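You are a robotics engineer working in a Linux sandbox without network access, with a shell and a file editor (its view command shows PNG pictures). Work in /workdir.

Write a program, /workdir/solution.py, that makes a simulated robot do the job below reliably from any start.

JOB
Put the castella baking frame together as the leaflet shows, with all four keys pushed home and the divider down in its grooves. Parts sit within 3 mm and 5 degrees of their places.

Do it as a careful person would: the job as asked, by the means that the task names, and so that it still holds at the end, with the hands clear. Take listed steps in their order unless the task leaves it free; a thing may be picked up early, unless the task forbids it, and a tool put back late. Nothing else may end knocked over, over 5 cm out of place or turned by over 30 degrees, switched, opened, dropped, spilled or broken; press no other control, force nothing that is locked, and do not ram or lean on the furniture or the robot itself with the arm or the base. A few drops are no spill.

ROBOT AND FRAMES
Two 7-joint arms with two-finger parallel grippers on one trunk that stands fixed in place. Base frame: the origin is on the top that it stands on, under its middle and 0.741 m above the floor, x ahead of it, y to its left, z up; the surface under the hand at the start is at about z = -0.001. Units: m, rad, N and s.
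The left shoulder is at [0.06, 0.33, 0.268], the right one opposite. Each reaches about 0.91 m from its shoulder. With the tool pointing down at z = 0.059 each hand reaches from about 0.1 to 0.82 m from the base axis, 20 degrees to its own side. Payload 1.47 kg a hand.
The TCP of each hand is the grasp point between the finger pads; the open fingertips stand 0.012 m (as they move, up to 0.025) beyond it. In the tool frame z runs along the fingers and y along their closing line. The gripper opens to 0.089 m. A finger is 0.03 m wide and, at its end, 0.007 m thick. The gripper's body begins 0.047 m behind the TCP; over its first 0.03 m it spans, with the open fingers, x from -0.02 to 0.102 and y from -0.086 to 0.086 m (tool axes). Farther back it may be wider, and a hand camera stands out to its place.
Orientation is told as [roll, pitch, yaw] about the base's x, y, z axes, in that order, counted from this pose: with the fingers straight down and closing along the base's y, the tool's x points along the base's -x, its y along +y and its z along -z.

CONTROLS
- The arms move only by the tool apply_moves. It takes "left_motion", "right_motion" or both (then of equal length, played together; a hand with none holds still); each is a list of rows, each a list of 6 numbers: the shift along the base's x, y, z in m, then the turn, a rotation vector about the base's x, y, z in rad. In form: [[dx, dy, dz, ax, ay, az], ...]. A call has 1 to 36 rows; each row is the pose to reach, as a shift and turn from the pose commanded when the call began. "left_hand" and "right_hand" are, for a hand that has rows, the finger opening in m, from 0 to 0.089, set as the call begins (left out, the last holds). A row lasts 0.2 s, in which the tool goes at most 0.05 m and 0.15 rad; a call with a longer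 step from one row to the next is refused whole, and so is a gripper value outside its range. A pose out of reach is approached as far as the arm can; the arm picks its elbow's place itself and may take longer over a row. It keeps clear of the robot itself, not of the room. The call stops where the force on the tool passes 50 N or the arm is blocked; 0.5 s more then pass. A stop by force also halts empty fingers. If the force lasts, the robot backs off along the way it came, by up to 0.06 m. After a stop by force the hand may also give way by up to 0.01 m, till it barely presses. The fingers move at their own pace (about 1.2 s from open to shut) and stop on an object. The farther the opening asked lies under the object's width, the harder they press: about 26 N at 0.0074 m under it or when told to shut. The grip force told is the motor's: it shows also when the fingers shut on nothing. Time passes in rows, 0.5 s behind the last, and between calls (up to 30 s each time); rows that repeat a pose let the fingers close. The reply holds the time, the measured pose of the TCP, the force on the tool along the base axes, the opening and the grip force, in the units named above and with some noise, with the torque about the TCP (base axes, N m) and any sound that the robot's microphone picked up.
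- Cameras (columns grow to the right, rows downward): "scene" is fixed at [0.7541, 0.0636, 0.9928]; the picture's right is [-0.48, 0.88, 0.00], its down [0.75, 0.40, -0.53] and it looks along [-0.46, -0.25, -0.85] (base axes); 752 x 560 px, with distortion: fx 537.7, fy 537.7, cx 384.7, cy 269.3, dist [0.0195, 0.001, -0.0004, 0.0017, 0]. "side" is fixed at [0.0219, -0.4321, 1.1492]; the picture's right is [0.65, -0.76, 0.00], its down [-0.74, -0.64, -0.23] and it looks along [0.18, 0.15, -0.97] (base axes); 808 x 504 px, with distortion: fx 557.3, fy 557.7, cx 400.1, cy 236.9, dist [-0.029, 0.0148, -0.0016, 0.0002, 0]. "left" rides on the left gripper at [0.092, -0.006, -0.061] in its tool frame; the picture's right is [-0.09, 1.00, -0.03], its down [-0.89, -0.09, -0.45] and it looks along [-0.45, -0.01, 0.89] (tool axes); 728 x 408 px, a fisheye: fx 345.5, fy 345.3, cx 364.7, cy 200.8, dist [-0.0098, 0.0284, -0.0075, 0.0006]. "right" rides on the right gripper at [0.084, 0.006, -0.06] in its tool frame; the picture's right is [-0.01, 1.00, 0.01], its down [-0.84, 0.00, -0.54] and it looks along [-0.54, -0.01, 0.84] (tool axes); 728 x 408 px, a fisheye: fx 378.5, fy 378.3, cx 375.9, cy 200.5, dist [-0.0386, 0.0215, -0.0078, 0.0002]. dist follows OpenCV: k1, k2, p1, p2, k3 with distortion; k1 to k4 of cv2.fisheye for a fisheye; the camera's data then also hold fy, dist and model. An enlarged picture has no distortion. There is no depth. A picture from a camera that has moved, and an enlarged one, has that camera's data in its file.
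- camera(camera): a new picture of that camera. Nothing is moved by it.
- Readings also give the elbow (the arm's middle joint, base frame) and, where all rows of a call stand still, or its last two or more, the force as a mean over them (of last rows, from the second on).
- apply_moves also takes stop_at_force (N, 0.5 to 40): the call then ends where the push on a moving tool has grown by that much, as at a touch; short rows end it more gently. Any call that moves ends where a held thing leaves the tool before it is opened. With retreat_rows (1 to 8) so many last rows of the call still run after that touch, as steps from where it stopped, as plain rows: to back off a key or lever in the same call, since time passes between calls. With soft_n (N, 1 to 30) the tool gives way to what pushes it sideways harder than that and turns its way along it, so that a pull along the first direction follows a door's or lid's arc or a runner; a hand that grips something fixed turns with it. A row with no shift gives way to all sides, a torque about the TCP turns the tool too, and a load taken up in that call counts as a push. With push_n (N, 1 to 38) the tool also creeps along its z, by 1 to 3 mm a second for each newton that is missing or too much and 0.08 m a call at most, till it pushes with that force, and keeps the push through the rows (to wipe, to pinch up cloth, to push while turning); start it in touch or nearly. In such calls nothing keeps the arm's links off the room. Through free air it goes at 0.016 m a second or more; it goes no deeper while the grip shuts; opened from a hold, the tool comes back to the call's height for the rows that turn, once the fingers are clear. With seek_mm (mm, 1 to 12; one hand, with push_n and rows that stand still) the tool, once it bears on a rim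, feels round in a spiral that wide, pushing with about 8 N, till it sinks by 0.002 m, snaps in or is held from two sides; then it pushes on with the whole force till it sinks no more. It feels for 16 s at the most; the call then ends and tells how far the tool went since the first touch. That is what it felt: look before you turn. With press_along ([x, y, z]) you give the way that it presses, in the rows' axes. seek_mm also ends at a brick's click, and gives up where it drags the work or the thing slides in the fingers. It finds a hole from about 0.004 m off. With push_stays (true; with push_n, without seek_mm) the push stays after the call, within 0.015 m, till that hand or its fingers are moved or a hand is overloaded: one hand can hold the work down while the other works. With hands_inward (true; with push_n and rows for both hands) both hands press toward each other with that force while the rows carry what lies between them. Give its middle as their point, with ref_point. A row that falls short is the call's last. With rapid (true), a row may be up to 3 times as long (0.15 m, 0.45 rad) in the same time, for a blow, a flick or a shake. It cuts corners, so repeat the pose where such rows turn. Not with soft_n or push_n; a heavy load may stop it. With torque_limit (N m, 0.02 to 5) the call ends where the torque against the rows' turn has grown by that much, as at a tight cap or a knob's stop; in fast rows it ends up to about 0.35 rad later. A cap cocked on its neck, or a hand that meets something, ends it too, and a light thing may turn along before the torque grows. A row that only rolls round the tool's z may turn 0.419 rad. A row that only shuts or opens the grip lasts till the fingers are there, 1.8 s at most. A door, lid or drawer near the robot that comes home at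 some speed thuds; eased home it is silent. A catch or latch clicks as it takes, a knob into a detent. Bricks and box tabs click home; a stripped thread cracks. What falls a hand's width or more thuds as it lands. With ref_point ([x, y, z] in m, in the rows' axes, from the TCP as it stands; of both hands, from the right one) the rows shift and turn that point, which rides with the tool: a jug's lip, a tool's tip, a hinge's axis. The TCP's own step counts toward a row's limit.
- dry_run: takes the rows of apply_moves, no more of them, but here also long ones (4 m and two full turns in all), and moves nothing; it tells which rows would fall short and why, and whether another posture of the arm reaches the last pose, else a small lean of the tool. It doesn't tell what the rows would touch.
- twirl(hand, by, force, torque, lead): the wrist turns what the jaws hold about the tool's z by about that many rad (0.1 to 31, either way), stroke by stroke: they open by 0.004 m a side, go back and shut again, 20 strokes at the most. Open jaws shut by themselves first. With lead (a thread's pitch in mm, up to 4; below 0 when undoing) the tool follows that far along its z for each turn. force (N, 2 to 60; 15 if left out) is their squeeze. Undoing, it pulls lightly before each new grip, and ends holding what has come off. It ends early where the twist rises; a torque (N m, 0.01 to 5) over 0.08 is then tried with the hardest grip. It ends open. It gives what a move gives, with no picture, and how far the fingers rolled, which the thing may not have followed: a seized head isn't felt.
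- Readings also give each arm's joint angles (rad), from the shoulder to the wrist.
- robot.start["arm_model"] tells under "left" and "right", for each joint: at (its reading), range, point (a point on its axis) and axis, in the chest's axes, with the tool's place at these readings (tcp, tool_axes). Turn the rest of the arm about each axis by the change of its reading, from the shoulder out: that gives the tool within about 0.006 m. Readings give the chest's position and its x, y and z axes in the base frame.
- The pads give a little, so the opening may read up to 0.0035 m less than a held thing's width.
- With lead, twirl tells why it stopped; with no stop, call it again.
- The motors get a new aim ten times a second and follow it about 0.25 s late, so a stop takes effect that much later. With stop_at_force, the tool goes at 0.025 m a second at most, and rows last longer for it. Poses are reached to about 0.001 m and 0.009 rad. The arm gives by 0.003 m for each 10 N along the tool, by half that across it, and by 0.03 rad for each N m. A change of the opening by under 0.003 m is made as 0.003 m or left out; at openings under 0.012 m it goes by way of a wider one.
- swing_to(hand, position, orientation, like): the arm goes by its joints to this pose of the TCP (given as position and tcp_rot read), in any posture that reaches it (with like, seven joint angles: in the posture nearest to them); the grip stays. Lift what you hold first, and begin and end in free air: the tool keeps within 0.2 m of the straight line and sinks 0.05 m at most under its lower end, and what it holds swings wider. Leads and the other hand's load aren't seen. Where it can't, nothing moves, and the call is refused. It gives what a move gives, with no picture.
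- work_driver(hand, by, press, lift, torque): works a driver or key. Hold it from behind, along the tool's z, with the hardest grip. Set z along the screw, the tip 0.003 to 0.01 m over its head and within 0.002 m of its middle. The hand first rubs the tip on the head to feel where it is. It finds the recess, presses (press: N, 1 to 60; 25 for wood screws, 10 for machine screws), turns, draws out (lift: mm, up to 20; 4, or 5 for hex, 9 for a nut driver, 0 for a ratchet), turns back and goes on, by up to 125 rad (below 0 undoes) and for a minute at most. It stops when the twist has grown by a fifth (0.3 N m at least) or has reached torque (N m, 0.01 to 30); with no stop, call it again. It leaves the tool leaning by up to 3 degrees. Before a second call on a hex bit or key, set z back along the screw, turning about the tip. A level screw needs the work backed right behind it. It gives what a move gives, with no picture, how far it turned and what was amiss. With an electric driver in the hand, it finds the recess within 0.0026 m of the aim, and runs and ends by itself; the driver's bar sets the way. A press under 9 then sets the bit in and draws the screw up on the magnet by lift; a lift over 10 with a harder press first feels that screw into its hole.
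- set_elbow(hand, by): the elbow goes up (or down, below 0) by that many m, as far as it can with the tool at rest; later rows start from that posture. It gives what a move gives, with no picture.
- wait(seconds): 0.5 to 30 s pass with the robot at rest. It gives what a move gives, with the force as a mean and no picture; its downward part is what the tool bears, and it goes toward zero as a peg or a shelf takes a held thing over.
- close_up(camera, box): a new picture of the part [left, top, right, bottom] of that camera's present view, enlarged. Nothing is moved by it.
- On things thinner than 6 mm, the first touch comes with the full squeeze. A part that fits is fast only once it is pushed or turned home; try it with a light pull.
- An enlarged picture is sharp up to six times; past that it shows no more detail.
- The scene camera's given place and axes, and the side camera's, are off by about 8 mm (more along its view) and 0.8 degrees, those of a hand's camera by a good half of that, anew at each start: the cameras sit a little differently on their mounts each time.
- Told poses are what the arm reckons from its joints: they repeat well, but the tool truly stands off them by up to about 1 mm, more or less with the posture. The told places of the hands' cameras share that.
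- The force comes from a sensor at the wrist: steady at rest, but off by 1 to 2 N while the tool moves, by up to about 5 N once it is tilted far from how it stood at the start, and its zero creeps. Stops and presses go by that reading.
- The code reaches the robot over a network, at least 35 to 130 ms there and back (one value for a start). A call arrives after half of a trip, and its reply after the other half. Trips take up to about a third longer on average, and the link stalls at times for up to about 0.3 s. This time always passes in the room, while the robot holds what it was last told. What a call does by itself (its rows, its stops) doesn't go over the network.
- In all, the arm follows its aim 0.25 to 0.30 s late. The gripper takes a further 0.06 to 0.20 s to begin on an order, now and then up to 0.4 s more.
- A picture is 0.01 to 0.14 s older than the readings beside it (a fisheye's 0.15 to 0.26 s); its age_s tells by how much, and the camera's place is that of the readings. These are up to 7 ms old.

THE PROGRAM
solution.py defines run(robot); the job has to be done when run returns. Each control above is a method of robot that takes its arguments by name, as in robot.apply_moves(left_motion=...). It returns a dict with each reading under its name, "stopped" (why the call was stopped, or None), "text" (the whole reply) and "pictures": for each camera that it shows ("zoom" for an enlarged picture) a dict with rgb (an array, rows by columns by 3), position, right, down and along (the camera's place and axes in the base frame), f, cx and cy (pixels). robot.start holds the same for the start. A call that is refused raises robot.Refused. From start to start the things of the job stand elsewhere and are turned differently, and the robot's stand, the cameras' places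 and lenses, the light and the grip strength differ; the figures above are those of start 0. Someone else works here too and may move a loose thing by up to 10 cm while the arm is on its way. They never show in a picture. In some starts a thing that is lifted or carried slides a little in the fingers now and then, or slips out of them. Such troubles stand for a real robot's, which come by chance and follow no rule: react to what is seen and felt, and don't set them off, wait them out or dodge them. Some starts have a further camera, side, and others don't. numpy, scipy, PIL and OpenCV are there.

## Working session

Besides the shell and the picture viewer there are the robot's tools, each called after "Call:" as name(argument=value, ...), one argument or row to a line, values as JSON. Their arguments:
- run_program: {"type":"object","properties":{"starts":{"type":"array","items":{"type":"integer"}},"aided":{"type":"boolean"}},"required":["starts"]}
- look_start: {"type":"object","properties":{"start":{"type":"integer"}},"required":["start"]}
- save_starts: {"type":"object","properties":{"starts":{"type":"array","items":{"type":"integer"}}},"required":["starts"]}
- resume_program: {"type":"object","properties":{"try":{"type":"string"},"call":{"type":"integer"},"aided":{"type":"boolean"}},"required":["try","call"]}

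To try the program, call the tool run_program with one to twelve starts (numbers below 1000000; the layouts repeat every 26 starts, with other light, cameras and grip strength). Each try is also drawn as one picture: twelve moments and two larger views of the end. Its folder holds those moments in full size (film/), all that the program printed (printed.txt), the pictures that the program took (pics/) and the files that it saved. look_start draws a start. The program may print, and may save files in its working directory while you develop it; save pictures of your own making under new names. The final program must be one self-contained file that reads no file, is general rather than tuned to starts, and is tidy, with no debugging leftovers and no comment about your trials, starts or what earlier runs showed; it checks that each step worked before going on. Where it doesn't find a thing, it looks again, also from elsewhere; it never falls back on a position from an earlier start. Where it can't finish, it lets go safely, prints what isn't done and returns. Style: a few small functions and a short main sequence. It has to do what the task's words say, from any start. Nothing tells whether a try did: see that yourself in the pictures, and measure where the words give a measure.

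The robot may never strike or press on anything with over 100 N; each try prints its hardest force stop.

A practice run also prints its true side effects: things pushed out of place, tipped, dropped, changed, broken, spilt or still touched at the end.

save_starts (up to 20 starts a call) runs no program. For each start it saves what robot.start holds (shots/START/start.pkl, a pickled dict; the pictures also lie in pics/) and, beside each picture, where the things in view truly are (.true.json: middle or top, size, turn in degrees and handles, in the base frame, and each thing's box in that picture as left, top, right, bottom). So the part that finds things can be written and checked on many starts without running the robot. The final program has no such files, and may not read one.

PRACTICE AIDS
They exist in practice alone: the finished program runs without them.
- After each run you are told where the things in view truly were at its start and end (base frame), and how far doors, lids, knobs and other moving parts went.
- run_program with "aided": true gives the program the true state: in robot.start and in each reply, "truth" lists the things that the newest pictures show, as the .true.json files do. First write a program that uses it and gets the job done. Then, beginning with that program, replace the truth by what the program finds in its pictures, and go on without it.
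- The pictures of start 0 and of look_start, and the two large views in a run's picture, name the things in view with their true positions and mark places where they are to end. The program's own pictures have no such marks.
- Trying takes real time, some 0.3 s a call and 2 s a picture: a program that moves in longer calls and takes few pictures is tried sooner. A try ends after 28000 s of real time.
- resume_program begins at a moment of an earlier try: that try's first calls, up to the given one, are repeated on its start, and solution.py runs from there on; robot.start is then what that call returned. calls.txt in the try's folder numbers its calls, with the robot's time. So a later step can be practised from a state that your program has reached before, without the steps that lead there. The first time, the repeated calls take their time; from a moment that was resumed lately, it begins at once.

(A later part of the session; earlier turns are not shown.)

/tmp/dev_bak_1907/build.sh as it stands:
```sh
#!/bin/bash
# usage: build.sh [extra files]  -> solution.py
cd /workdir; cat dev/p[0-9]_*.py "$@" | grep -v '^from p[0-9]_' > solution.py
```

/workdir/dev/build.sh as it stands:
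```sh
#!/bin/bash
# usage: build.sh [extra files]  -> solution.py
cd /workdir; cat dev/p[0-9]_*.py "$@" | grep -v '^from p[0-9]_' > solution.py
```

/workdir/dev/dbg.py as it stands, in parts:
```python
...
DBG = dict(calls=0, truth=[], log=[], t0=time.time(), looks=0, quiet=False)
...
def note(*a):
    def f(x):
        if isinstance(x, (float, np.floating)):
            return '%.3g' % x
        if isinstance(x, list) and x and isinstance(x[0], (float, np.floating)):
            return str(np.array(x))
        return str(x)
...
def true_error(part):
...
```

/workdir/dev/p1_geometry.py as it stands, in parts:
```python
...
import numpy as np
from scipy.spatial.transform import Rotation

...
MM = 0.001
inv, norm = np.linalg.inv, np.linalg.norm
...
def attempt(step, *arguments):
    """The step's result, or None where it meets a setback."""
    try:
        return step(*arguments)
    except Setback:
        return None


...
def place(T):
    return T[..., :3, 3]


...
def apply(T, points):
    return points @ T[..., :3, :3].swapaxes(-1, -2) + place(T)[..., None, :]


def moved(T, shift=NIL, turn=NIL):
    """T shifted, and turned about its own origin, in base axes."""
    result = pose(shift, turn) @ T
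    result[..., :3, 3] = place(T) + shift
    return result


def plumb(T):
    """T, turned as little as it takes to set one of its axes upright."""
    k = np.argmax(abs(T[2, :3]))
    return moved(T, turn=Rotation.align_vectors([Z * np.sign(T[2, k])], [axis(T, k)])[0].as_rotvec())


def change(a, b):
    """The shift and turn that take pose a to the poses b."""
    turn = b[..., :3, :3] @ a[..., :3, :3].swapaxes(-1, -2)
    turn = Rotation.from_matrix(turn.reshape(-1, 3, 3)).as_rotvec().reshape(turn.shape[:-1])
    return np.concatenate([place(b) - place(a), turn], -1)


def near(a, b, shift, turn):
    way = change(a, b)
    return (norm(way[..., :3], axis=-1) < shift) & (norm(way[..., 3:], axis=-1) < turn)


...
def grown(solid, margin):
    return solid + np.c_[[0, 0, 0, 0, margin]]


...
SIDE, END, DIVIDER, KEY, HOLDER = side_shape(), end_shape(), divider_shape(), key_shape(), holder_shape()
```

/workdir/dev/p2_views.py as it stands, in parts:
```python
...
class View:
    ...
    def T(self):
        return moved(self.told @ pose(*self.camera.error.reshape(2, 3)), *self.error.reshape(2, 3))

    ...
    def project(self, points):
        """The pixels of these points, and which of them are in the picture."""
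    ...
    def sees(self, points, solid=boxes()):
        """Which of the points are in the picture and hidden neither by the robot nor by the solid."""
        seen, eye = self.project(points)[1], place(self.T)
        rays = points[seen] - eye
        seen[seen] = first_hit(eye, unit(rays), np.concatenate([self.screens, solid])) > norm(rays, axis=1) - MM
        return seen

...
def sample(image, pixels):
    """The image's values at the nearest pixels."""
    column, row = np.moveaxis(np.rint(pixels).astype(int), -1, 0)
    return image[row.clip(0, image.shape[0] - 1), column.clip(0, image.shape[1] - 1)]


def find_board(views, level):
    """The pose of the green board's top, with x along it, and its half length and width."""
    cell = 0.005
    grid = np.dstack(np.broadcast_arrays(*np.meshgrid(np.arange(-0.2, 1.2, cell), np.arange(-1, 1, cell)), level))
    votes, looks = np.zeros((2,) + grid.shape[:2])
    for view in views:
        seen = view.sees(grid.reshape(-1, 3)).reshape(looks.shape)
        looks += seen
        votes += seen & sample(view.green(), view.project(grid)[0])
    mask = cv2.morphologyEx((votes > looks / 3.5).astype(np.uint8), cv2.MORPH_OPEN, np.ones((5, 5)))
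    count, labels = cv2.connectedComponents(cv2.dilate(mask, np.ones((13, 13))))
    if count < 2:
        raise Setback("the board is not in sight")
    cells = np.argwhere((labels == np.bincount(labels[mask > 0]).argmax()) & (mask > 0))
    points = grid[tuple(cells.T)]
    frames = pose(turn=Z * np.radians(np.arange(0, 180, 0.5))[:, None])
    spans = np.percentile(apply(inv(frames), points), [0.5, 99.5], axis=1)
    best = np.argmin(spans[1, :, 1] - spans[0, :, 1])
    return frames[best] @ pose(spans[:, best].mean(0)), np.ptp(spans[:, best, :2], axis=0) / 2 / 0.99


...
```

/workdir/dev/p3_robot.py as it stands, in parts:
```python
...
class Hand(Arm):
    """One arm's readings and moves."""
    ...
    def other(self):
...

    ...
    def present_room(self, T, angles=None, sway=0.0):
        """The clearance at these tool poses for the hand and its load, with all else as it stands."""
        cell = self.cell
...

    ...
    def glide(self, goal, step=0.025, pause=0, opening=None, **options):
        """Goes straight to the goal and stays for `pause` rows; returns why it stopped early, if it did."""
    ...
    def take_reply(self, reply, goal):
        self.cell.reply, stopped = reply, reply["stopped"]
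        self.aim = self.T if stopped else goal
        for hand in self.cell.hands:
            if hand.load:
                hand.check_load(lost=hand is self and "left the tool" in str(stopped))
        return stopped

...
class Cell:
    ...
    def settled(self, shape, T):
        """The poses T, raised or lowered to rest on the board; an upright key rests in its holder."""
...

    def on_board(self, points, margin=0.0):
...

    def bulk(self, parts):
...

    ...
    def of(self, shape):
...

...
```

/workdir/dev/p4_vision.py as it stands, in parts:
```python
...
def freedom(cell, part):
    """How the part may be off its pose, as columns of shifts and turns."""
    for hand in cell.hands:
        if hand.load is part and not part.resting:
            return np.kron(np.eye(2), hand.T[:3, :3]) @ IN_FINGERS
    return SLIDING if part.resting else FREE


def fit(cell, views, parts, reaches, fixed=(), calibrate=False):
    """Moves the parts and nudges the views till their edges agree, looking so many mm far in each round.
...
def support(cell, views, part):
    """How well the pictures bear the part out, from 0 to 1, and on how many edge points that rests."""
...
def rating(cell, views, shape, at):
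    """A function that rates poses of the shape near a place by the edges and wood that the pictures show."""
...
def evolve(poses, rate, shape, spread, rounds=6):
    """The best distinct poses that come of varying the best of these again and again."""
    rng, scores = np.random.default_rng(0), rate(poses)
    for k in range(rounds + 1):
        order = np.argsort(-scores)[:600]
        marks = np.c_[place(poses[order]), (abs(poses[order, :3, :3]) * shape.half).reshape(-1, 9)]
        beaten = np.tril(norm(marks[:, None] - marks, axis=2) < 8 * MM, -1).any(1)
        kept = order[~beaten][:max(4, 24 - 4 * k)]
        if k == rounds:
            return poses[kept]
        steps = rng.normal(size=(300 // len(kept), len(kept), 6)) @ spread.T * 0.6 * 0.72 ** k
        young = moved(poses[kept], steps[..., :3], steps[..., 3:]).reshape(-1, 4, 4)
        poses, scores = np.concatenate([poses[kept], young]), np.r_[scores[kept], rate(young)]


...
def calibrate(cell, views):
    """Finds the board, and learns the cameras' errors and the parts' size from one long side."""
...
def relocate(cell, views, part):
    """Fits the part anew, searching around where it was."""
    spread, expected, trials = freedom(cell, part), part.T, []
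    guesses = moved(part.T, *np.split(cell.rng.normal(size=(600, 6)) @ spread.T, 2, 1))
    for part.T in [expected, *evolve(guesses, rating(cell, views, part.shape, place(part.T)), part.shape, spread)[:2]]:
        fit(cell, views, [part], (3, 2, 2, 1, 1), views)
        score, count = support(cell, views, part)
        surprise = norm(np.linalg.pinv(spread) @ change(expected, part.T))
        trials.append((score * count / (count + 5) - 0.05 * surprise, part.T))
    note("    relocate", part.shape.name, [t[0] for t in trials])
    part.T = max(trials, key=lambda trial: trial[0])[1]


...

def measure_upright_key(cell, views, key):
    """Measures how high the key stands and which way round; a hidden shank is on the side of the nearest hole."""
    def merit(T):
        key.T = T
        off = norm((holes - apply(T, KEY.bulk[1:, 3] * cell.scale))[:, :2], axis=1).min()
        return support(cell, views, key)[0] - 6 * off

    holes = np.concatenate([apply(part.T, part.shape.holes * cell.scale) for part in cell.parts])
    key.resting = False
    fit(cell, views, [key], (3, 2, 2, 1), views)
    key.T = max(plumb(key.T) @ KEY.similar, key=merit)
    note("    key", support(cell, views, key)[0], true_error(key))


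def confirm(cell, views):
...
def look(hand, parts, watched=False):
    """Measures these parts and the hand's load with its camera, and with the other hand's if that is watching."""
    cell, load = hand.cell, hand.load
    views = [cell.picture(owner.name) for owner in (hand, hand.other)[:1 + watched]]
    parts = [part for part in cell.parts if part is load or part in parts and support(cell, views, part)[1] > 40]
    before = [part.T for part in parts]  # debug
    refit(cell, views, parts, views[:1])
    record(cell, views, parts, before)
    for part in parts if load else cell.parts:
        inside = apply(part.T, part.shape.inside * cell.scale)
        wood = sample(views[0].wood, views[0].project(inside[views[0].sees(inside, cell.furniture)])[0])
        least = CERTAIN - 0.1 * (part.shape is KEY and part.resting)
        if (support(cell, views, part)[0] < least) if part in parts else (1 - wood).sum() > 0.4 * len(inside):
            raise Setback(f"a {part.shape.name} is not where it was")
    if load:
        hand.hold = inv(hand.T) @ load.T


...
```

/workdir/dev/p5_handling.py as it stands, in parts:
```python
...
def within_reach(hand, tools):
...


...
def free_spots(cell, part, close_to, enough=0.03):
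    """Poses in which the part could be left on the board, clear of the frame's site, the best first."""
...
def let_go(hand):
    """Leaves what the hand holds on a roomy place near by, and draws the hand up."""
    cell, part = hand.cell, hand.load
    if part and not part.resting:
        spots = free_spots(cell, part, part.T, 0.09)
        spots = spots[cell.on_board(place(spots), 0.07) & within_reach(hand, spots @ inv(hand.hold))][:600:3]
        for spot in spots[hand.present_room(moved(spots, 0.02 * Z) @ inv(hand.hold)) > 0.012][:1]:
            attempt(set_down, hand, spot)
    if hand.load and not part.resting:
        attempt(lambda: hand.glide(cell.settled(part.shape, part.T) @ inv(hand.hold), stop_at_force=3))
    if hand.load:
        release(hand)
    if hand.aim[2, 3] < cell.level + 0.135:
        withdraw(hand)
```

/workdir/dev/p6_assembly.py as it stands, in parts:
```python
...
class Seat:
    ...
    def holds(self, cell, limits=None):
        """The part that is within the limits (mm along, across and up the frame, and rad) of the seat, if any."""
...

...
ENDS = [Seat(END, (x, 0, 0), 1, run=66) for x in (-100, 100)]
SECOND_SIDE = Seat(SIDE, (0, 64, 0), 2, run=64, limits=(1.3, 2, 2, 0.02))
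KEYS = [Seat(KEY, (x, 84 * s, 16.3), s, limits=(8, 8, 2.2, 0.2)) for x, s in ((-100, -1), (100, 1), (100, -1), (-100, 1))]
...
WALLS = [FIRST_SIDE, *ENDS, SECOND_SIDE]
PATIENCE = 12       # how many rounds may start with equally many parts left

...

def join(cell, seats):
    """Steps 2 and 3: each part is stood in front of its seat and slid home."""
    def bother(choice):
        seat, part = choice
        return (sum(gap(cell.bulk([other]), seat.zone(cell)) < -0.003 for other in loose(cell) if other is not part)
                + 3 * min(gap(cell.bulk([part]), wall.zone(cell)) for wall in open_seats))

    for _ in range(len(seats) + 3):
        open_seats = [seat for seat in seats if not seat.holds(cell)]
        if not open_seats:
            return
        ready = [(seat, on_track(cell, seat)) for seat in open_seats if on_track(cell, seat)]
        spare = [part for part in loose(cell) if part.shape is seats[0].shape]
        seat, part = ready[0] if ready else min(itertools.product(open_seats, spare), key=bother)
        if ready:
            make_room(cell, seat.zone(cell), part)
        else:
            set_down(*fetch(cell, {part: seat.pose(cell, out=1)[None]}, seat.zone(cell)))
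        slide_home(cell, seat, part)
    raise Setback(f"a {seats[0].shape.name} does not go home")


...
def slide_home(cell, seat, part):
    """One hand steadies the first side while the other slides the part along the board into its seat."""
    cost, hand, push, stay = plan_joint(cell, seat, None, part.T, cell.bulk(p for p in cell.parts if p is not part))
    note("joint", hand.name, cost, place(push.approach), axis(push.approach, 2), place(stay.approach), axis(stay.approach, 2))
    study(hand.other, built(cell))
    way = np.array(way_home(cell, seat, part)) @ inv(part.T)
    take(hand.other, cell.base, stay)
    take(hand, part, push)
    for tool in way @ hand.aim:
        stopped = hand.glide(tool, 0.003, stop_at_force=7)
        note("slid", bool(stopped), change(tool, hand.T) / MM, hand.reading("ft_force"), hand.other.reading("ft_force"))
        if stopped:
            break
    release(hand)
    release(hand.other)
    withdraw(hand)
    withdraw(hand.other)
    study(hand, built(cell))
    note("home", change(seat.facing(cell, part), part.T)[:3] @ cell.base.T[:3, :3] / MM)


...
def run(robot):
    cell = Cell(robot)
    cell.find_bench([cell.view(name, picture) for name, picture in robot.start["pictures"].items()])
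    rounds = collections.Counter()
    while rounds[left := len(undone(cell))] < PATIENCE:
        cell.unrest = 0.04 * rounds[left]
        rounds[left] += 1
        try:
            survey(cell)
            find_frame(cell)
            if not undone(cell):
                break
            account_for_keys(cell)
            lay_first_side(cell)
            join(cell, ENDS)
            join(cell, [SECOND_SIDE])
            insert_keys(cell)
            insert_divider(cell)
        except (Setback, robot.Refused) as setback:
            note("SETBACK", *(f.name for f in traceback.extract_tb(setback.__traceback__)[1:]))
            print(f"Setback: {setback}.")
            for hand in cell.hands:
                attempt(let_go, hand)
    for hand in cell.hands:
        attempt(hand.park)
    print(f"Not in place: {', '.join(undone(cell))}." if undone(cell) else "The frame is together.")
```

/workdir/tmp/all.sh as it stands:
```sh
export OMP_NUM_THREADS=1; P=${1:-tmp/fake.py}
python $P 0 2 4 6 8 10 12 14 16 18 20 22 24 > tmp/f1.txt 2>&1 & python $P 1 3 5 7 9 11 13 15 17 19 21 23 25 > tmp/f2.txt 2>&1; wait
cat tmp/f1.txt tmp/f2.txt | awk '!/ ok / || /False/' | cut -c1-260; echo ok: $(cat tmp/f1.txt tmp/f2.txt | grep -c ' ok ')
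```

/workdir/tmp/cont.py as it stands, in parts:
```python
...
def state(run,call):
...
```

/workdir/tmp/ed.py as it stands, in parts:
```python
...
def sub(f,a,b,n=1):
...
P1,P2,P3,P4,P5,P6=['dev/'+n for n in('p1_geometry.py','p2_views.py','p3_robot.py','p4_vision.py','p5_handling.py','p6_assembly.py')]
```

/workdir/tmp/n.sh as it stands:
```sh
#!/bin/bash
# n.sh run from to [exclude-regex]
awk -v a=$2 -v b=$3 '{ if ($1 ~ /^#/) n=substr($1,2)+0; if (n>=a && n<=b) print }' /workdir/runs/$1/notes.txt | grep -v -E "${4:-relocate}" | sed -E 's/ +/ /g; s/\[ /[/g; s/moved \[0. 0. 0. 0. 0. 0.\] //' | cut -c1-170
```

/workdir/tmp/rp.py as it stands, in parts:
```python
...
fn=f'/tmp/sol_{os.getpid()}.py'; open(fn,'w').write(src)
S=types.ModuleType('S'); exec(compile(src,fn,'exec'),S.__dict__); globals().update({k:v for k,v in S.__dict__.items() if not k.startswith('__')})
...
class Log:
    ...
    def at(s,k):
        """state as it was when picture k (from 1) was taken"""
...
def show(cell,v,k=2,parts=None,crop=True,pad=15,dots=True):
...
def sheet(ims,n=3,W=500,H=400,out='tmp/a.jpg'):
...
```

```bash
cd /workdir && cat > tmp/e.py <<'E'
from rp import *
ims=[]
for run,call in (('033_start29',382),('033_start31',247),('033_start35',243)):
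    L=Log(run); k=[k for k,e in enumerate(L.log,1) if e[0]==call][0]; v=L.at(k); c=L.cell
    for p in c.of(KEY):
        inside=apply(p.T,p.shape.inside*c.scale); s=v.sees(inside,c.furniture)
        w=sample(v.wood,v.project(inside[s])[0]); print(run,place(p.T),s.sum(),(1-w).sum().round(1),support(c,[v],p),true_error(p))
        if (1-w).sum()>.4*48: ims.append(show(c,v,2,[p],crop=False))
sheet(ims,2,800,450)
E
PYTHONPATH=$PYTHONPATH:tmp python tmp/e.py | sed -E 's/ +/ /g; s/np.float64//g'
```

```text
033_start29 [ 0.27 -0. 0.06] 48 0.0 ((0.815939180779402), (55.0)) [-0.6 0. -0.1 0.6 0. ]
033_start29 [0.47 0.02 0.06] 48 0.0 ((0.6849269274794283), (55.0)) [-0.7 0.6 -0.2 2.5 0. ]
033_start29 [0.45 0.19 0.06] 48 0.0 ((0.8862916865873325), (55.0)) [-0.7 0. -0.1 -0.7 0. ]
033_start29 [0.26 0.16 0.06] 24 20.2 ((0.39844822400683394), (31.0)) [-0.5 -0. -0.2 -0.3 0. ]
033_start31 [0.49 0.12 0.05] 48 0.0 ((0.6508787655706008), (54.0)) [ 1.1 -0.3 -0.5 -0.2 0. ]
033_start31 [ 0.18 -0.1 0.05] 47 28.8 ((0.45228656079132634), (23.698380619445416)) [-0.8 -0.4 -0.3 -0. 0. ]
033_start31 [0.33 0.08 0.05] 48 2.2 ((0.8503884899444505), (40.0)) [ 1.2 0.5 -0.5 -0.1 0. ]
033_start31 [ 0.19 -0.15 0.05] 48 0.7 ((0.5472118592206909), (34.77692214857002)) [-1. -0.3 -0.4 -0.8 0. ]
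033_start35 [0.38 0.11 0.06] 48 0.0 ((0.743941230404654), (55.0)) [ 0.3 0.2 -0.7 -0.2 0. ]
033_start35 [ 0.19 -0.12 0.06] 47 42.5 ((0.004119674237854519), (58.16141451276587)) [ 64.6 -40.4 41.5 138. 90. ]
033_start35 [ 0.58 -0.04 0.06] 0 0.0 ((0.0), (0.0)) [-1.8 -0.8 -0.7 -0.3 0. ]
033_start35 [ 0.42 -0.08 0.06] 48 0.0 ((0.8827986401646811), (40.0)) [ 0.4 0.2 -0.7 -0.3 0. ]
```

View /workdir/tmp/a.jpg

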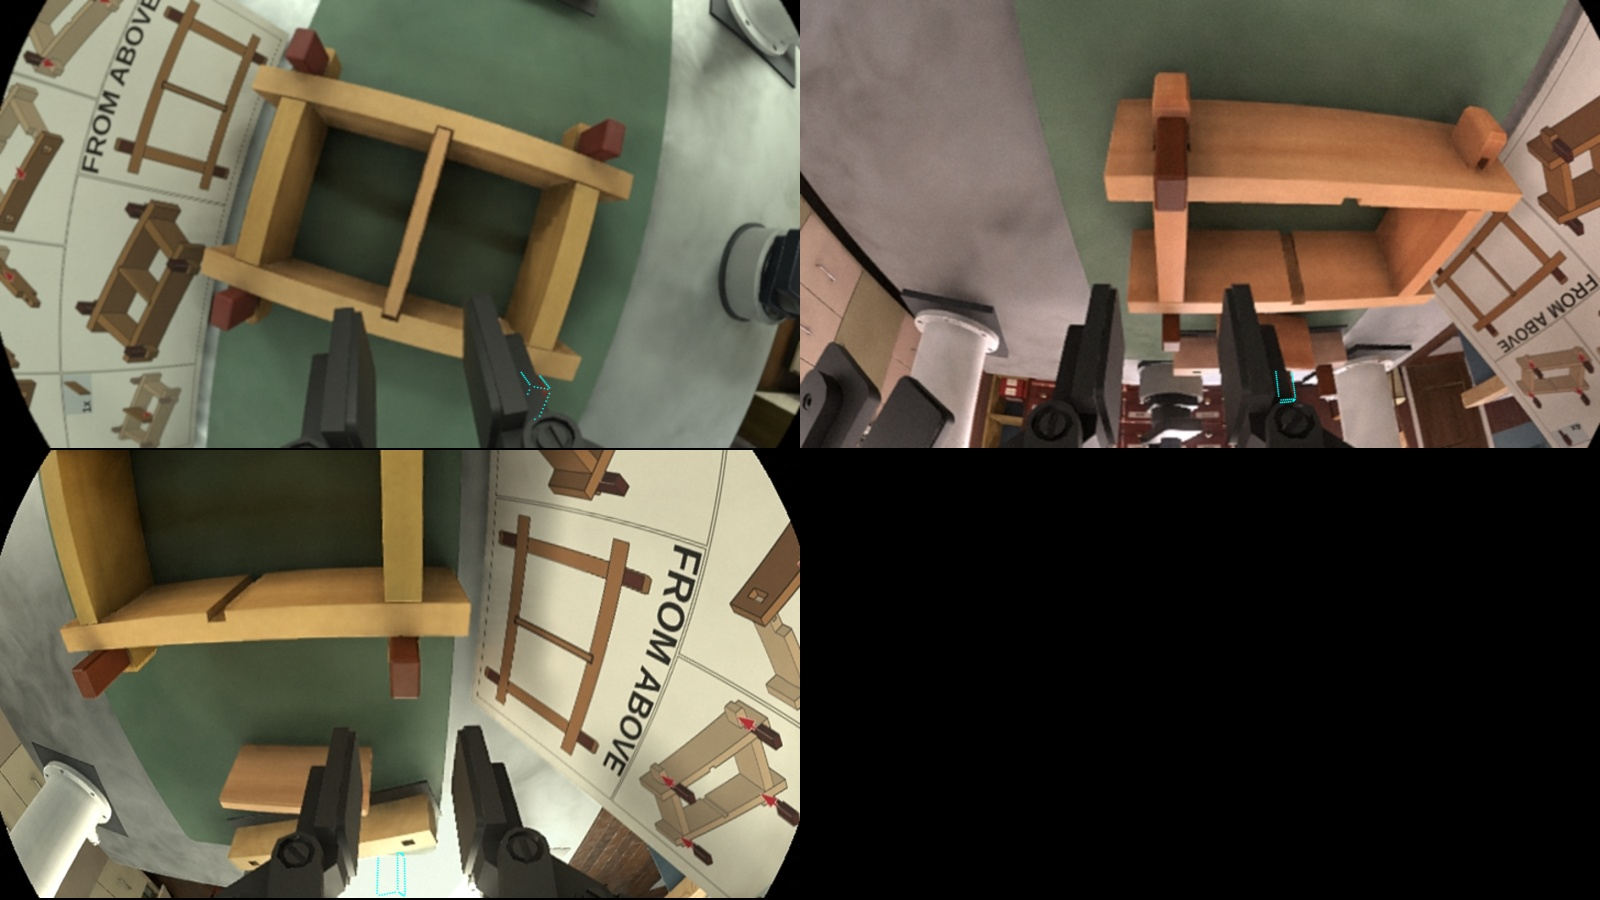

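```bash
cd /workdir && cat > tmp/e.py <<'E'
from ed import *
fn(P4,'measure_upright_key','''
def measure_upright_key(cell, views, key):
    """Measures how the key stands and which way round: in a hole it is plumb, with its hidden shank on the hole's side."""
    def merit(T):
        key.T = T
        off = norm((holes - apply(T, KEY.bulk[1:, 3] * cell.scale))[:, :2], axis=1).min()
        return support(cell, views, key)[0] - 6 * min(off, 0.012) - 0.08 * (not near(T, plumb(T), MM, 0.002))

    holes = np.concatenate([apply(part.T, part.shape.holes * cell.scale) for part in cell.parts])
    key.resting = False
    fit(cell, views, [key], (3, 2, 2, 1), views)
    key.T = max((*(plumb(key.T) @ KEY.similar), *(key.T @ KEY.similar)), key=merit)
    note("    key", support(cell, views, key)[0], key.T[2, :3], true_error(key))
''')
sub(P4,'''    for part.T in [expected, *evolve(guesses, rating(cell, views, part.shape, place(part.T)), part.shape, spread)[:2]]:
''','''    guesses = evolve(guesses, rating(cell, views, part.shape, place(part.T)), part.shape, spread)[:2]
    for part.T in (*(expected @ part.shape.similar), *guesses):
''')
sub(P4,'''        surprise = norm(np.linalg.pinv(spread) @ change(expected, part.T))
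''','''        surprise = min(norm(np.linalg.pinv(spread) @ change(expected, part.T)), 3)
''')
sub(P4,'''    for part in parts if load else cell.parts:
''','''    screens = np.concatenate([cell.furniture, grown(views[0].screens, 0.006)])
    for part in parts if load else cell.parts:
''')
sub(P4,'views[0].sees(inside, cell.furniture)','views[0].sees(inside, screens)')
sub(P6,'limits=(1.3, 2, 2, 0.02))','limits=(2.5, 2, 2, 0.02))')
sub(P6,'''PATIENCE = 12       #''','''SNUG = (1.3, 2, 2, 0.02)        # the second side's limits before the keys lock it
PATIENCE = 12                   #''')
sub(P6,'def join(cell, seats):','def join(cell, seats, limits=None):')
sub(P6,'open_seats = [seat for seat in seats if not seat.holds(cell)]','open_seats = [seat for seat in seats if not seat.holds(cell, limits)]')
sub(P6,'join(cell, [SECOND_SIDE])','join(cell, [SECOND_SIDE], None if any(seat.holds(cell) for seat in KEYS) else SNUG)')
E
PYTHONPATH=$PYTHONPATH:tmp python tmp/e.py; cat > tmp/e.py <<'E'
from rp import *
L=Log('033_start39'); n=next(k for k,e in enumerate(L.log) if e[3]['parts'])
v=L.at(n+1); c=L.cell; print(n,c.level,c.scale,{k:x.error*1000 for k,x in c.cameras.items()},[(place(p.T),true_error(p)) for p in c.parts])
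v=L.at(50); print(c.level,c.scale,{k:x.error*1000 for k,x in c.cameras.items()})
E
PYTHONPATH=$PYTHONPATH:tmp python tmp/e.py | sed -E 's/ +/ /g; s/np.float64//g'; grep -h " home " runs/033*/notes.txt | sed -E 's/ +/ /g' | awk 'NR%3==0' | tr '\n' ';'; bash tmp/n.sh 033_start45 0 999 | grep -B3 -A2 ASTRAY | cut -c1-170
```

```text
12 0.007930350681118761 1.0553317278471281 {'scene': array([ 3.74, 0.69, 1.41, -0.73, 5.99, -13.77]), 'right': array([ 2.34, -0.63, 3.95, 12.96, 2.22, -2.13]), 'left': array([ -3.47, 4.93, -16.54, 5.69, -7.58, -2.3 ]), 'side': array([ 0.03, -1.99, 3.34, -0.43, -0.73, 0.28])} [(array([0.81, 0.15, 0.04]), array([ 3.6, 3.8, 2.9, -0.4, 0. ]))]
0.004501607261660351 1.0618919190779268 {'scene': array([ 4.98, 0.04, 3.86, -0. , 7.4 , -13.85]), 'right': array([-0.21, -3.37, 2.68, 5.87, -8.78, -1.81]), 'left': array([ -2.63, 0.02, -17.33, 6.94, 0.77, 1.68]), 'side': array([ 3.79, -0.51, 3.16, -4.41, -2.81, 1.39])}
#240 home [-0.16 0.73 0. ];#205 home [0.16 1.12 0. ];#183 home [0.41 0.64 0. ];#265 home [-0.31 0.88 0. ];#207 home [0.12 0.66 0. ];#177 home [-0.7 0.71 0. ];#190 home [-0.06 0.74 0. ];#149 home [-0.37 0.05 0. ];#135 home [-0.32 1.18 0. ];#139 home [0.5 1.62 0. ];#108 home [0.58 0.47 0. ];#208 SOUND heard: thud
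#208 SETBACK insert_keys lower_into travel arrives swing take_reply check_load
Setback: a key slipped out of the left hand.
#209 ASTRAY None [0.69 0.51 -0.01 1.28 -0.13 1.61 -0.47] [0.6 0. 0.2]
#231 look left 10 pic 54 view [0.12 -0.01 -0.18 0.22 -0.17 0.1 ]
#231 long side sup 0.91/668 err [0.2 -0.1 -0.1 -0.3 0. ]
```

```bash
cd /workdir && cat > tmp/e.py <<'E'
from cont import *
c=state('033_start46',258); hand=c.hands[1]; part=hand.load; print(part.resting, place(part.T), hand.other.angles)
spots = free_spots(c, part, part.T, 0.09); print(len(spots))
spots = spots[c.on_board(place(spots), 0.07) & within_reach(hand, spots @ inv(hand.hold))][:600:3]; print(len(spots),place(spots)[::20])
r=hand.present_room(moved(spots, 0.02 * Z) @ inv(hand.hold)); print(r.max())
E
PYTHONPATH=$PYTHONPATH:tmp python tmp/e.py | sed -E 's/ +/ /g; s/np.float64//g'
```

```text
False [0.31 0.11 0.13] [-0.11 -0.35 0. 2.42 0.49 1.32 0.9 ]
16010
200 [[0.36 0.24 0.06]
 [0.34 0.27 0.06]
 [0.35 0.25 0.06]
 [0.37 0.24 0.06]
 [0.34 0.3 0.06]
 [0.34 0.28 0.06]
 [0.39 0.24 0.06]
 [0.4 0.24 0.06]
 [0.38 0.27 0.06]
 [0.38 0.28 0.06]]
-0.019261537119746208
```

```bash
cd /workdir && cat > tmp/e.py <<'E'
from ed import *
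sub(P5,'''    if part and not part.resting:
        spots = free_spots''','''    if part and not part.resting and not hand.other.load:
        attempt(hand.other.park)
        spots = free_spots''')
sub(P5,'[:600:3]','[:3000:7]')
sub(P5,'''    if hand.load and not part.resting:
        attempt(lambda: hand.glide(cell.settled(part.shape, part.T) @ inv(hand.hold), stop_at_force=3))
''','''        if hand.load:
            attempt(lambda: hand.glide(cell.settled(part.shape, part.T) @ inv(hand.hold), stop_at_force=3))
''')
sub(P6,'''            for hand in cell.hands:
                attempt(let_go, hand)''','''            for hand in sorted(cell.hands, key=lambda hand: bool(hand.load)):
                attempt(let_go, hand)''')
E
PYTHONPATH=$PYTHONPATH:tmp python tmp/e.py; cat > tmp/e.py <<'E'
from cont import *
c=state('033_start46',258); hand=c.hands[1]; let_go(hand); print(DBG['calls'],place(hand.T))
E
PYTHONPATH=$PYTHONPATH:tmp python tmp/e.py; cat > tmp/e.py <<'E'
from rp import *
import tracemalloc
L=Log('033_start41'); L.log=L.log[:24]; DBG['quiet']=True
tracemalloc.start()
def pk(t): print(t,'now %.0f peak %.0f MB'%tuple(np.array(tracemalloc.get_traced_memory())/1e6)); tracemalloc.reset_peak()
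views=[L.at(k+1) for k in range(12)]; c=L.cell; pk('v')
for n in ('find_board','print_beside','evolve','fit','support','rating','best_fit'):
    def w(f,n=n):
        def g(*a,**k):
            tracemalloc.reset_peak(); r=f(*a,**k); M[n]=max(M.get(n,0),tracemalloc.get_traced_memory()[1]//10**6); return r
        return g
    setattr(S,n,w(getattr(S,n)))
M={}; Hand.leave_wall=lambda h:None; S.inspect=lambda *a:[]
calibrate(c,views); print(M)
E
PYTHONPATH=$PYTHONPATH:tmp python tmp/e.py
```

```text
#6 set down [ 0.  0. -0. -0. -0. -0.]
8 [0.36 0.24 0.15]
v now 76 peak 92 MB
{'find_board': 231, 'print_beside': 82, 'rating': 142, 'evolve': 196, 'fit': 122, 'support': 121, 'best_fit': 121}
```

```bash
cd /workdir && cat > tmp/e.py <<'E'
from ed import *
sub(P2,'points = grid[tuple(cells.T)]','points = grid[tuple(cells[::3].T)]')
sub(P4,'norm(marks[:, None] - marks, axis=2) < 8 * MM','cdist(marks, marks) < 8 * MM')
sub(P1,'from scipy.spatial.transform','from scipy.spatial.distance import cdist\nfrom scipy.spatial.transform')
sub(P6,'cost, hand, push, stay = plan_joint','_, hand, push, stay = plan_joint')
sub(P6,'note("joint", hand.name, cost,','note("joint", hand.name, _,')
E
PYTHONPATH=$PYTHONPATH:tmp python tmp/e.py; cat > dev/final.sh <<'E'
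#!/bin/bash
# the finished program: no notes, no development wrapper
cd /workdir; cat dev/p[0-9]_*.py | grep -v -E '^from p[0-9]_|^ *(note|record)\(|# debug$' > ${1:-solution.py}
python -m py_compile ${1:-solution.py} && grep -n -E 'note|record|debug|truth|true_error|traceback|DBG' ${1:-solution.py}; wc -l ${1:-solution.py}; rm -rf __pycache__
E
chmod +x dev/final.sh; dev/final.sh /tmp/final.py; python -m pyflakes /tmp/final.py 2>&1 | head; awk 'length>125' /tmp/final.py | wc -l;  awk 'length>120' /tmp/final.py | wc -l; cat tmp/tb.py | head -20; bash tmp/all.sh; dev/build.sh dev/dbg.py
```

```text
1889 /tmp/final.py
python3.13: No module named pyflakes
17
36
import sys,pickle,glob,time; sys.path[:0]=['dev','tmp']
from p2_views import *
from lay import truth
for s in sorted(int(p.split('/')[1]) for p in glob.glob('shots/*')):
    d=pickle.load(open(f'shots/{s}/start.pkl','rb')); b=[t for t in truth(s) if t['name'][0]=='g'][0]
    o=[]
    for skip in ('','side'):
        V=[View(Camera(c),p,boxes()) for c,p in d['pictures'].items() if c!=skip]
        T,h=find_board(V,0.006); yaw=np.degrees(np.arctan2(T[1,0],T[0,0]))
        o+=[(T[:2,:2].T@(place(T)[:2]-b['centre'][:2])*1000).round(),((2*h-b['size'][:2])*1000).round(),round((yaw-b['yaw']+90)%180-90,1)]
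    print(s,*o)
ok: 26
```

Call:
run_program(
  starts=[37,46,47,48,49,51,52,54,60,68],
  aided=true,
)

```text
start 37: the program ran to its end; ended at 1051 s after 531 calls; force stops 0; side effects: none; picture: runs/034_start37/film.png
truly, at the start (base frame, m): long frame side middle [0.62, -0.166, 0.042], turned -114.0 degrees; short frame end middle [0.32, -0.124, 0.042], turned 3.0 degrees; long frame side middle [0.852, -0.242, 0.042], turned 97.0 degrees; loaf divider middle [0.272, -0.139, 0.042], turned -8.0 degrees; frame key middle [0.17, -0.199, 0.057], turned -10.0 degrees; frame key middle [0.164, -0.14, 0.057], turned -12.0 degrees; short frame end middle [0.573, -0.184, 0.042], turned -23.0 degrees; frame key middle [0.177, -0.08, 0.057], turned -12.0 degrees; frame key middle [0.19, -0.019, 0.057], turned -12.0 degrees; leaflet middle [0.48, -0.421, 0.127], turned 170.0 degrees; key holder middle [0.169, -0.113, 0.031], turned -12.0 degrees
truly, at the end (base frame, m): long frame side middle [0.398, -0.078, 0.042], turned 82.0 degrees; short frame end middle [0.448, -0.188, 0.042], turned -98.0 degrees; long frame side middle [0.528, -0.098, 0.042], turned 82.0 degrees; loaf divider middle [0.464, -0.088, 0.042], turned -99.0 degrees; frame key middle [0.534, -0.2, 0.059], turned -98.0 degrees; frame key middle [0.564, 0.0, 0.059], turned -99.0 degrees; short frame end middle [0.478, 0.013, 0.042], turned 81.0 degrees; frame key middle [0.363, -0.175, 0.059], turned 81.0 degrees; frame key middle [0.392, 0.026, 0.059], turned 81.0 degrees; leaflet middle [0.48, -0.421, 0.127], turned 170.0 degrees; open biscuit bag middle [0.154, -0.748, 0.116], turned 93.0 degrees; bag sealer power button middle [0.383, -0.81, 0.134], slid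 to -0.0 (shut 0.0, open 0.004)
truly, parts that move: bag sealer power button slides from 0 (shut) to 4 (open) mm: -0 at the start, -0 to -0 on the way, -0 at the end
Setback: the fingers met something beside the long side.
Setback: the fingers met something beside the long side.
Setback: the fingers met something beside the long side.
Setback: a long side slipped out of the right hand.
Setback: a short end slipped out of the left hand.
Setback: a key is not where it was.
The frame is together.
calls 531 pictures 147 real 1844 cpu 159

start 46: the program ran to its end; ended at 639 s after 369 calls; force stops 0; side effects: none; picture: runs/034_start46/film.png
truly, at the start (base frame, m): long frame side middle [0.402, -0.033, 0.042], turned 64.0 degrees; short frame end middle [0.359, -0.216, 0.042], turned 78.0 degrees; long frame side middle [0.364, 0.336, 0.042], turned 69.0 degrees; loaf divider middle [0.381, -0.258, 0.042], turned 74.0 degrees; frame key middle [0.475, -0.356, 0.056], turned 76.0 degrees; frame key middle [0.44, -0.329, 0.056], turned 82.0 degrees; short frame end middle [0.372, 0.196, 0.042], turned -85.0 degrees; frame key middle [0.367, -0.33, 0.056], turned 76.0 degrees; frame key middle [0.312, -0.317, 0.056], turned 76.0 degrees; key holder middle [0.397, -0.337, 0.032], turned 76.0 degrees; green prep board middle [0.334, -0.006, 0.004], turned -88.0 degrees; leaflet middle [0.614, 0.006, 0.131], turned -88.0 degrees
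truly, at the end (base frame, m): long frame side middle [0.402, -0.033, 0.042], turned 66.0 degrees; short frame end middle [0.386, 0.076, 0.042], turned -115.0 degrees; long frame side middle [0.294, 0.017, 0.042], turned -115.0 degrees; loaf divider middle [0.348, -0.008, 0.042], turned -115.0 degrees; frame key middle [0.381, -0.124, 0.058], turned -115.0 degrees; frame key middle [0.315, 0.108, 0.058], turned 65.0 degrees; short frame end middle [0.31, -0.092, 0.042], turned -115.0 degrees; frame key middle [0.458, 0.043, 0.058], turned -115.0 degrees; frame key middle [0.239, -0.059, 0.058], turned 65.0 degrees; key holder middle [0.397, -0.337, 0.032], turned 76.0 degrees
The frame is together.
calls 369 pictures 87 real 1183 cpu 79

start 47: the program ran to its end; ended at 559 s after 315 calls; force stops 0; side effects: none; picture: runs/034_start47/film.png
truly, at the start (base frame, m): long frame side middle [0.425, -0.036, 0.042], turned -53.0 degrees; short frame end middle [0.299, -0.104, 0.042], turned -30.0 degrees; long frame side middle [0.847, -0.072, 0.042], turned -6.0 degrees; loaf divider middle [0.237, -0.056, 0.042], turned 9.0 degrees; frame key middle [0.138, -0.153, 0.057], turned -11.0 degrees; frame key middle [0.151, -0.09, 0.057], turned -16.0 degrees; short frame end middle [0.647, 0.012, 0.042], turned 176.0 degrees; frame key middle [0.163, -0.027, 0.057], turned -11.0 degrees; frame key middle [0.175, 0.035, 0.057], turned -11.0 degrees; leaflet middle [0.542, -0.28, 0.125], turned -173.0 degrees; green prep board middle [0.508, -0.003, -0.001], turned -173.0 degrees; key holder middle [0.156, -0.062, 0.03], turned -11.0 degrees
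truly, at the end (base frame, m): long frame side middle [0.462, 0.09, 0.042], turned -173.0 degrees; short frame end middle [0.575, 0.035, 0.042], turned 7.0 degrees; long frame side middle [0.478, -0.046, 0.042], turned 7.0 degrees; loaf divider middle [0.471, 0.022, 0.042], turned 7.0 degrees; frame key middle [0.586, -0.055, 0.059], turned -173.0 degrees; frame key middle [0.355, 0.099, 0.059], turned 7.0 degrees; short frame end middle [0.365, 0.01, 0.042], turned 7.0 degrees; frame key middle [0.565, 0.124, 0.059], turned 7.0 degrees; frame key middle [0.375, -0.079, 0.059], turned -174.0 degrees; leaflet middle [0.542, -0.28, 0.125], turned -173.0 degrees; open biscuit bag middle [0.284, -0.665, 0.113], turned -98.0 degrees; bag sealer power button middle [0.565, -0.681, 0.133], slid to -0.0 (shut 0.0, open 0.004)
truly, parts that move: bag sealer power button slides from 0 (shut) to 4 (open) mm: -0 at the start, -0 to -0 on the way, -0 at the end
The frame is together.
calls 315 pictures 75 real 1090 cpu 63

start 48: the program ran to its end; ended at 1109 s after 584 calls; force stops 0; side effects: none; picture: runs/034_start48/film.png
truly, at the start (base frame, m): long frame side middle [0.399, -0.036, 0.045], turned -150.0 degrees; short frame end middle [0.436, -0.196, 0.045], turned -76.0 degrees; long frame side middle [0.413, 0.32, 0.045], turned -43.0 degrees; loaf divider middle [0.374, -0.262, 0.045], turned 78.0 degrees; frame key middle [0.46, -0.352, 0.06], turned 86.0 degrees; frame key middle [0.401, -0.329, 0.06], turned 90.0 degrees; short frame end middle [0.415, 0.183, 0.045], turned -87.0 degrees; frame key middle [0.34, -0.343, 0.06], turned 86.0 degrees; frame key middle [0.262, -0.319, 0.06], turned 98.0 degrees; key holder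 middle [0.374, -0.345, 0.034], turned 86.0 degrees; green prep board middle [0.352, -0.008, 0.005], turned -91.0 degrees; leaflet middle [0.632, -0.011, 0.132], turned -91.0 degrees
truly, at the end (base frame, m): long frame side middle [0.459, -0.007, 0.045], turned -90.0 degrees; short frame end middle [0.393, 0.093, 0.045], turned -90.0 degrees; long frame side middle [0.329, -0.007, 0.045], turned -90.0 degrees; loaf divider middle [0.395, -0.007, 0.045], turned 90.0 degrees; frame key middle [0.478, 0.093, 0.062], turned -90.0 degrees; frame key middle [0.309, -0.106, 0.062], turned 90.0 degrees; short frame end middle [0.394, -0.107, 0.045], turned -90.0 degrees; frame key middle [0.308, 0.093, 0.062], turned 90.0 degrees; frame key middle [0.479, -0.107, 0.062], turned -90.0 degrees; key holder middle [0.373, -0.346, 0.034], turned 86.0 degrees
Setback: a long side is nowhere to be seen.
Setback: a long side slipped out of the left hand.
Setback: the left hand did not arrive.
Setback: the long side has been moved.
Setback: the long side has been moved.
Setback: the long side has been moved.
Setback: the long side has been moved.
Setback: the long side has been moved.
The frame is together.
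calls 584 pictures 162 real 1979 cpu 190

start 49: the program ran to its end; ended at 767 s after 407 calls; force stops 0; side effects: none; picture: runs/034_start49/film.png
truly, at the start (base frame, m): long frame side middle [0.395, -0.069, 0.043], turned -134.0 degrees; short frame end middle [0.416, -0.287, 0.043], turned -81.0 degrees; long frame side middle [0.369, 0.333, 0.043], turned 141.0 degrees; loaf divider middle [0.445, -0.322, 0.043], turned -80.0 degrees; frame key middle [0.555, -0.372, 0.058], turned 102.0 degrees; frame key middle [0.492, -0.388, 0.058], turned 104.0 degrees; short frame end middle [0.395, 0.178, 0.043], turned 47.0 degrees; frame key middle [0.429, -0.404, 0.058], turned 104.0 degrees; frame key middle [0.366, -0.419, 0.058], turned 104.0 degrees; key holder middle [0.464, -0.395, 0.031], turned 104.0 degrees; green prep board middle [0.376, -0.055, -0.001], turned -80.0 degrees; leaflet middle [0.651, -0.004, 0.126], turned -80.0 degrees
truly, at the end (base frame, m): long frame side middle [0.395, -0.073, 0.043], turned 11.0 degrees; short frame end middle [0.487, 0.015, 0.043], turned -169.0 degrees; long frame side middle [0.368, 0.062, 0.043], turned -169.0 degrees; loaf divider middle [0.382, -0.005, 0.043], turned 11.0 degrees; frame key middle [0.294, -0.116, 0.06], turned -169.0 degrees; frame key middle [0.469, 0.104, 0.06], turned 11.0 degrees; short frame end middle [0.277, -0.026, 0.043], turned 11.0 degrees; frame key middle [0.504, -0.074, 0.06], turned -169.0 degrees; frame key middle [0.259, 0.063, 0.06], turned 11.0 degrees
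Setback: a short end slipped out of the right hand.
Setback: a key slipped out of the right hand.
The frame is together.
calls 407 pictures 97 real 1425 cpu 87

start 51: the program ran to its end; ended at 580 s after 331 calls; force stops 0; side effects: none; picture: runs/034_start51/film.png
truly, at the start (base frame, m): long frame side middle [0.424, 0.102, 0.044], turned 106.0 degrees; short frame end middle [0.382, -0.117, 0.044], turned -64.0 degrees; long frame side middle [0.423, 0.457, 0.044], turned -134.0 degrees; loaf divider middle [0.39, -0.192, 0.044], turned 87.0 degrees; frame key middle [0.335, -0.28, 0.058], turned -77.0 degrees; frame key middle [0.394, -0.266, 0.058], turned -77.0 degrees; short frame end middle [0.44, 0.27, 0.044], turned 24.0 degrees; frame key middle [0.453, -0.252, 0.058], turned -77.0 degrees; frame key middle [0.512, -0.238, 0.058], turned -77.0 degrees; key holder middle [0.42, -0.26, 0.032], turned -77.0 degrees; green prep board middle [0.375, 0.091, 0.003], turned -90.0 degrees; leaflet middle [0.655, 0.09, 0.13], turned -90.0 degrees
truly, at the end (base frame, m): long frame side middle [0.392, -0.033, 0.044], turned 0.0 degrees; short frame end middle [0.493, 0.032, 0.044], turned 0.0 degrees; long frame side middle [0.393, 0.098, 0.044], turned 180.0 degrees; loaf divider middle [0.392, 0.032, 0.044], turned 0.0 degrees; frame key middle [0.292, 0.119, 0.06], turned -1.0 degrees; frame key middle [0.492, -0.054, 0.06], turned 180.0 degrees; short frame end middle [0.292, 0.033, 0.044], turned 179.0 degrees; frame key middle [0.493, 0.118, 0.06], turned 0.0 degrees; frame key middle [0.291, -0.053, 0.06], turned 179.0 degrees
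The frame is together.
calls 331 pictures 75 real 1106 cpu 59

start 52: the program ran to its end; ended at 598 s after 335 calls; force stops 0; side effects: none; picture: runs/034_start52/film.png
truly, at the start (base frame, m): long frame side middle [0.353, -0.108, 0.045], turned -5.0 degrees; short frame end middle [0.318, -0.405, 0.045], turned 75.0 degrees; long frame side middle [0.423, 0.081, 0.045], turned -61.0 degrees; loaf divider middle [0.298, -0.482, 0.045], turned 95.0 degrees; frame key middle [0.233, -0.57, 0.059], turned -91.0 degrees; frame key middle [0.291, -0.571, 0.059], turned -91.0 degrees; short frame end middle [0.361, -0.283, 0.045], turned 112.0 degrees; frame key middle [0.35, -0.572, 0.059], turned -91.0 degrees; frame key middle [0.409, -0.573, 0.059], turned -91.0 degrees; leaflet middle [0.614, -0.271, 0.132], turned -98.0 degrees; green prep board middle [0.338, -0.206, 0.005], turned -96.0 degrees; key holder middle [0.317, -0.571, 0.034], turned -91.0 degrees
truly, at the end (base frame, m): long frame side middle [0.396, 0.097, 0.045], turned 174.0 degrees; short frame end middle [0.293, 0.045, 0.045], turned -6.0 degrees; long frame side middle [0.383, -0.028, 0.045], turned -6.0 degrees; loaf divider middle [0.389, 0.035, 0.045], turned 174.0 degrees; frame key middle [0.495, 0.106, 0.061], turned -6.0 degrees; frame key middle [0.302, 0.127, 0.061], turned -5.0 degrees; short frame end middle [0.486, 0.024, 0.045], turned 174.0 degrees; frame key middle [0.477, -0.059, 0.061], turned 174.0 degrees; frame key middle [0.284, -0.037, 0.061], turned 174.0 degrees; key holder middle [0.317, -0.571, 0.034], turned -91.0 degrees
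The frame is together.
calls 335 pictures 75 real 1164 cpu 61

start 54: the program ran to its end; ended at 638 s after 366 calls; force stops 0; side effects: none; picture: runs/034_start54/film.png
truly, at the start (base frame, m): long frame side middle [0.543, 0.03, 0.035], turned 55.0 degrees; short frame end middle [0.307, -0.013, 0.035], turned 7.0 degrees; long frame side middle [0.837, 0.025, 0.035], turned 98.0 degrees; loaf divider middle [0.261, -0.027, 0.035], turned 21.0 degrees; frame key middle [0.162, -0.148, 0.049], turned 8.0 degrees; frame key middle [0.172, -0.099, 0.049], turned 9.0 degrees; short frame end middle [0.718, 0.057, 0.035], turned -49.0 degrees; frame key middle [0.162, -0.043, 0.049], turned 9.0 degrees; frame key middle [0.174, 0.016, 0.048], turned -1.0 degrees; green prep board middle [0.508, 0.03, -0.004], turned -168.0 degrees; leaflet middle [0.567, -0.243, 0.123], turned -168.0 degrees; key holder middle [0.168, -0.074, 0.025], turned 9.0 degrees
truly, at the end (base frame, m): long frame side middle [0.39, 0.006, 0.035], turned -78.0 degrees; short frame end middle [0.469, -0.074, 0.035], turned -78.0 degrees; long frame side middle [0.509, 0.03, 0.035], turned 102.0 degrees; loaf divider middle [0.45, 0.018, 0.035], turned 102.0 degrees; frame key middle [0.509, 0.126, 0.051], turned -79.0 degrees; frame key middle [0.391, -0.09, 0.051], turned 101.0 degrees; short frame end middle [0.431, 0.11, 0.035], turned 101.0 degrees; frame key middle [0.547, -0.058, 0.051], turned -78.0 degrees; frame key middle [0.352, 0.095, 0.051], turned 102.0 degrees; open biscuit bag middle [0.427, -0.644, 0.112], turned -67.0 degrees; open biscuit bag middle [0.393, -0.78, 0.112], turned -75.0 degrees; leaflet middle [0.567, -0.243, 0.123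], turned -168.0 degrees
truly, parts that move: bag sealer power button slides from 0 (shut) to 4 (open) mm: -0 at the start, -0 to -0 on the way, -0 at the end
Setback: a key is not where it was.
The frame is together.
calls 366 pictures 89 real 1191 cpu 78

start 60: the program ran to its end; ended at 680 s after 372 calls; force stops 0; side effects: none; picture: runs/034_start60/film.png
truly, at the start (base frame, m): long frame side middle [0.505, -0.176, 0.041], turned 171.0 degrees; short frame end middle [0.361, -0.087, 0.041], turned -21.0 degrees; long frame side middle [0.883, -0.167, 0.041], turned -167.0 degrees; loaf divider middle [0.291, -0.074, 0.041], turned 173.0 degrees; frame key middle [0.187, -0.155, 0.056], turned -24.0 degrees; frame key middle [0.201, -0.1, 0.056], turned -13.0 degrees; short frame end middle [0.598, -0.097, 0.041], turned 85.0 degrees; frame key middle [0.194, -0.04, 0.056], turned -14.0 degrees; frame key middle [0.209, 0.022, 0.056], turned -10.0 degrees; leaflet middle [0.519, -0.361, 0.124], turned 173.0 degrees; key holder middle [0.185, -0.074, 0.029], turned -14.0 degrees; green prep board middle [0.555, -0.083, -0.002], turned 173.0 degrees
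truly, at the end (base frame, m): long frame side middle [0.431, -0.04, 0.041], turned -98.0 degrees; short frame end middle [0.514, 0.054, 0.041], turned -98.0 degrees; long frame side middle [0.565, -0.059, 0.041], turned 82.0 degrees; loaf divider middle [0.498, -0.05, 0.041], turned 82.0 degrees; frame key middle [0.571, -0.166, 0.058], turned -99.0 degrees; frame key middle [0.425, 0.067, 0.058], turned 82.0 degrees; short frame end middle [0.483, -0.154, 0.041], turned -98.0 degrees; frame key middle [0.602, 0.041, 0.058], turned -99.0 degrees; frame key middle [0.394, -0.142, 0.058], turned 82.0 degrees; leaflet middle [0.519, -0.361, 0.124], turned 173.0 degrees; open biscuit bag middle [0.191, -0.69, 0.113], turned -128.0 degrees; bag sealer power button middle [0.443, -0.754, 0.132], slid to -0.0 (shut 0.0, open 0.004)
truly, parts that move: bag sealer power button slides from 0 (shut) to 4 (open) mm: -0 at the start, -0 to -0 on the way, -0 at the end
Setback: a key is not where it was.
The frame is together.
calls 372 pictures 93 real 1321 cpu 87

start 68: the program ran to its end; ended at 1072 s after 557 calls; force stops 0; side effects: none; picture: runs/034_start68/film.png
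truly, at the start (base frame, m): long frame side middle [0.52, -0.057, 0.036], turned 64.0 degrees; short frame end middle [0.324, -0.081, 0.036], turned -149.0 degrees; long frame side middle [0.857, -0.136, 0.036], turned 73.0 degrees; loaf divider middle [0.258, -0.063, 0.036], turned -162.0 degrees; frame key middle [0.176, -0.196, 0.049], turned -4.0 degrees; frame key middle [0.173, -0.114, 0.05], turned -5.0 degrees; short frame end middle [0.707, -0.107, 0.036], turned -151.0 degrees; frame key middle [0.167, -0.071, 0.049], turned 11.0 degrees; frame key middle [0.184, -0.02, 0.05], turned 4.0 degrees; leaflet middle [0.539, -0.351, 0.125], turned 179.0 degrees; key holder middle [0.19, -0.107, 0.026], turned 4.0 degrees; green prep board middle [0.516, -0.07, -0.002], turned 179.0 degrees
truly, at the end (base frame, m): long frame side middle [0.419, -0.025, 0.036], turned -91.0 degrees; short frame end middle [0.481, 0.066, 0.036], turned 89.0 degrees; long frame side middle [0.539, -0.028, 0.036], turned 89.0 degrees; loaf divider middle [0.48, -0.026, 0.036], turned 89.0 degrees; frame key middle [0.398, -0.117, 0.052], turned 89.0 degrees; frame key middle [0.56, 0.065, 0.052], turned -91.0 degrees; short frame end middle [0.477, -0.119, 0.036], turned 89.0 degrees; frame key middle [0.557, -0.121, 0.052], turned -91.0 degrees; frame key middle [0.402, 0.068, 0.052], turned 89.0 degrees; leaflet middle [0.539, -0.351, 0.125], turned 179.0 degrees; open biscuit bag middle [0.223, -0.716, 0.114], turned 65.0 degrees; bag sealer power button middle [0.474, -0.749, 0.132], slid to -0.0 (shut 0.0, open 0.004)
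truly, parts that move: bag sealer power button slides from 0 (shut) to 4 (open) mm: -0 at the start, -0 to -0 on the way, -0 at the end
Setback: a key is not where it was.
Setback: a key is not where it was.
Setback: the fingers met something beside the key.
Setback: the fingers met something beside the key.
Setback: the fingers met something beside the key.
Setback: the fingers met something beside the key.
The frame is together.
calls 557 pictures 150 real 1807 cpu 150
```

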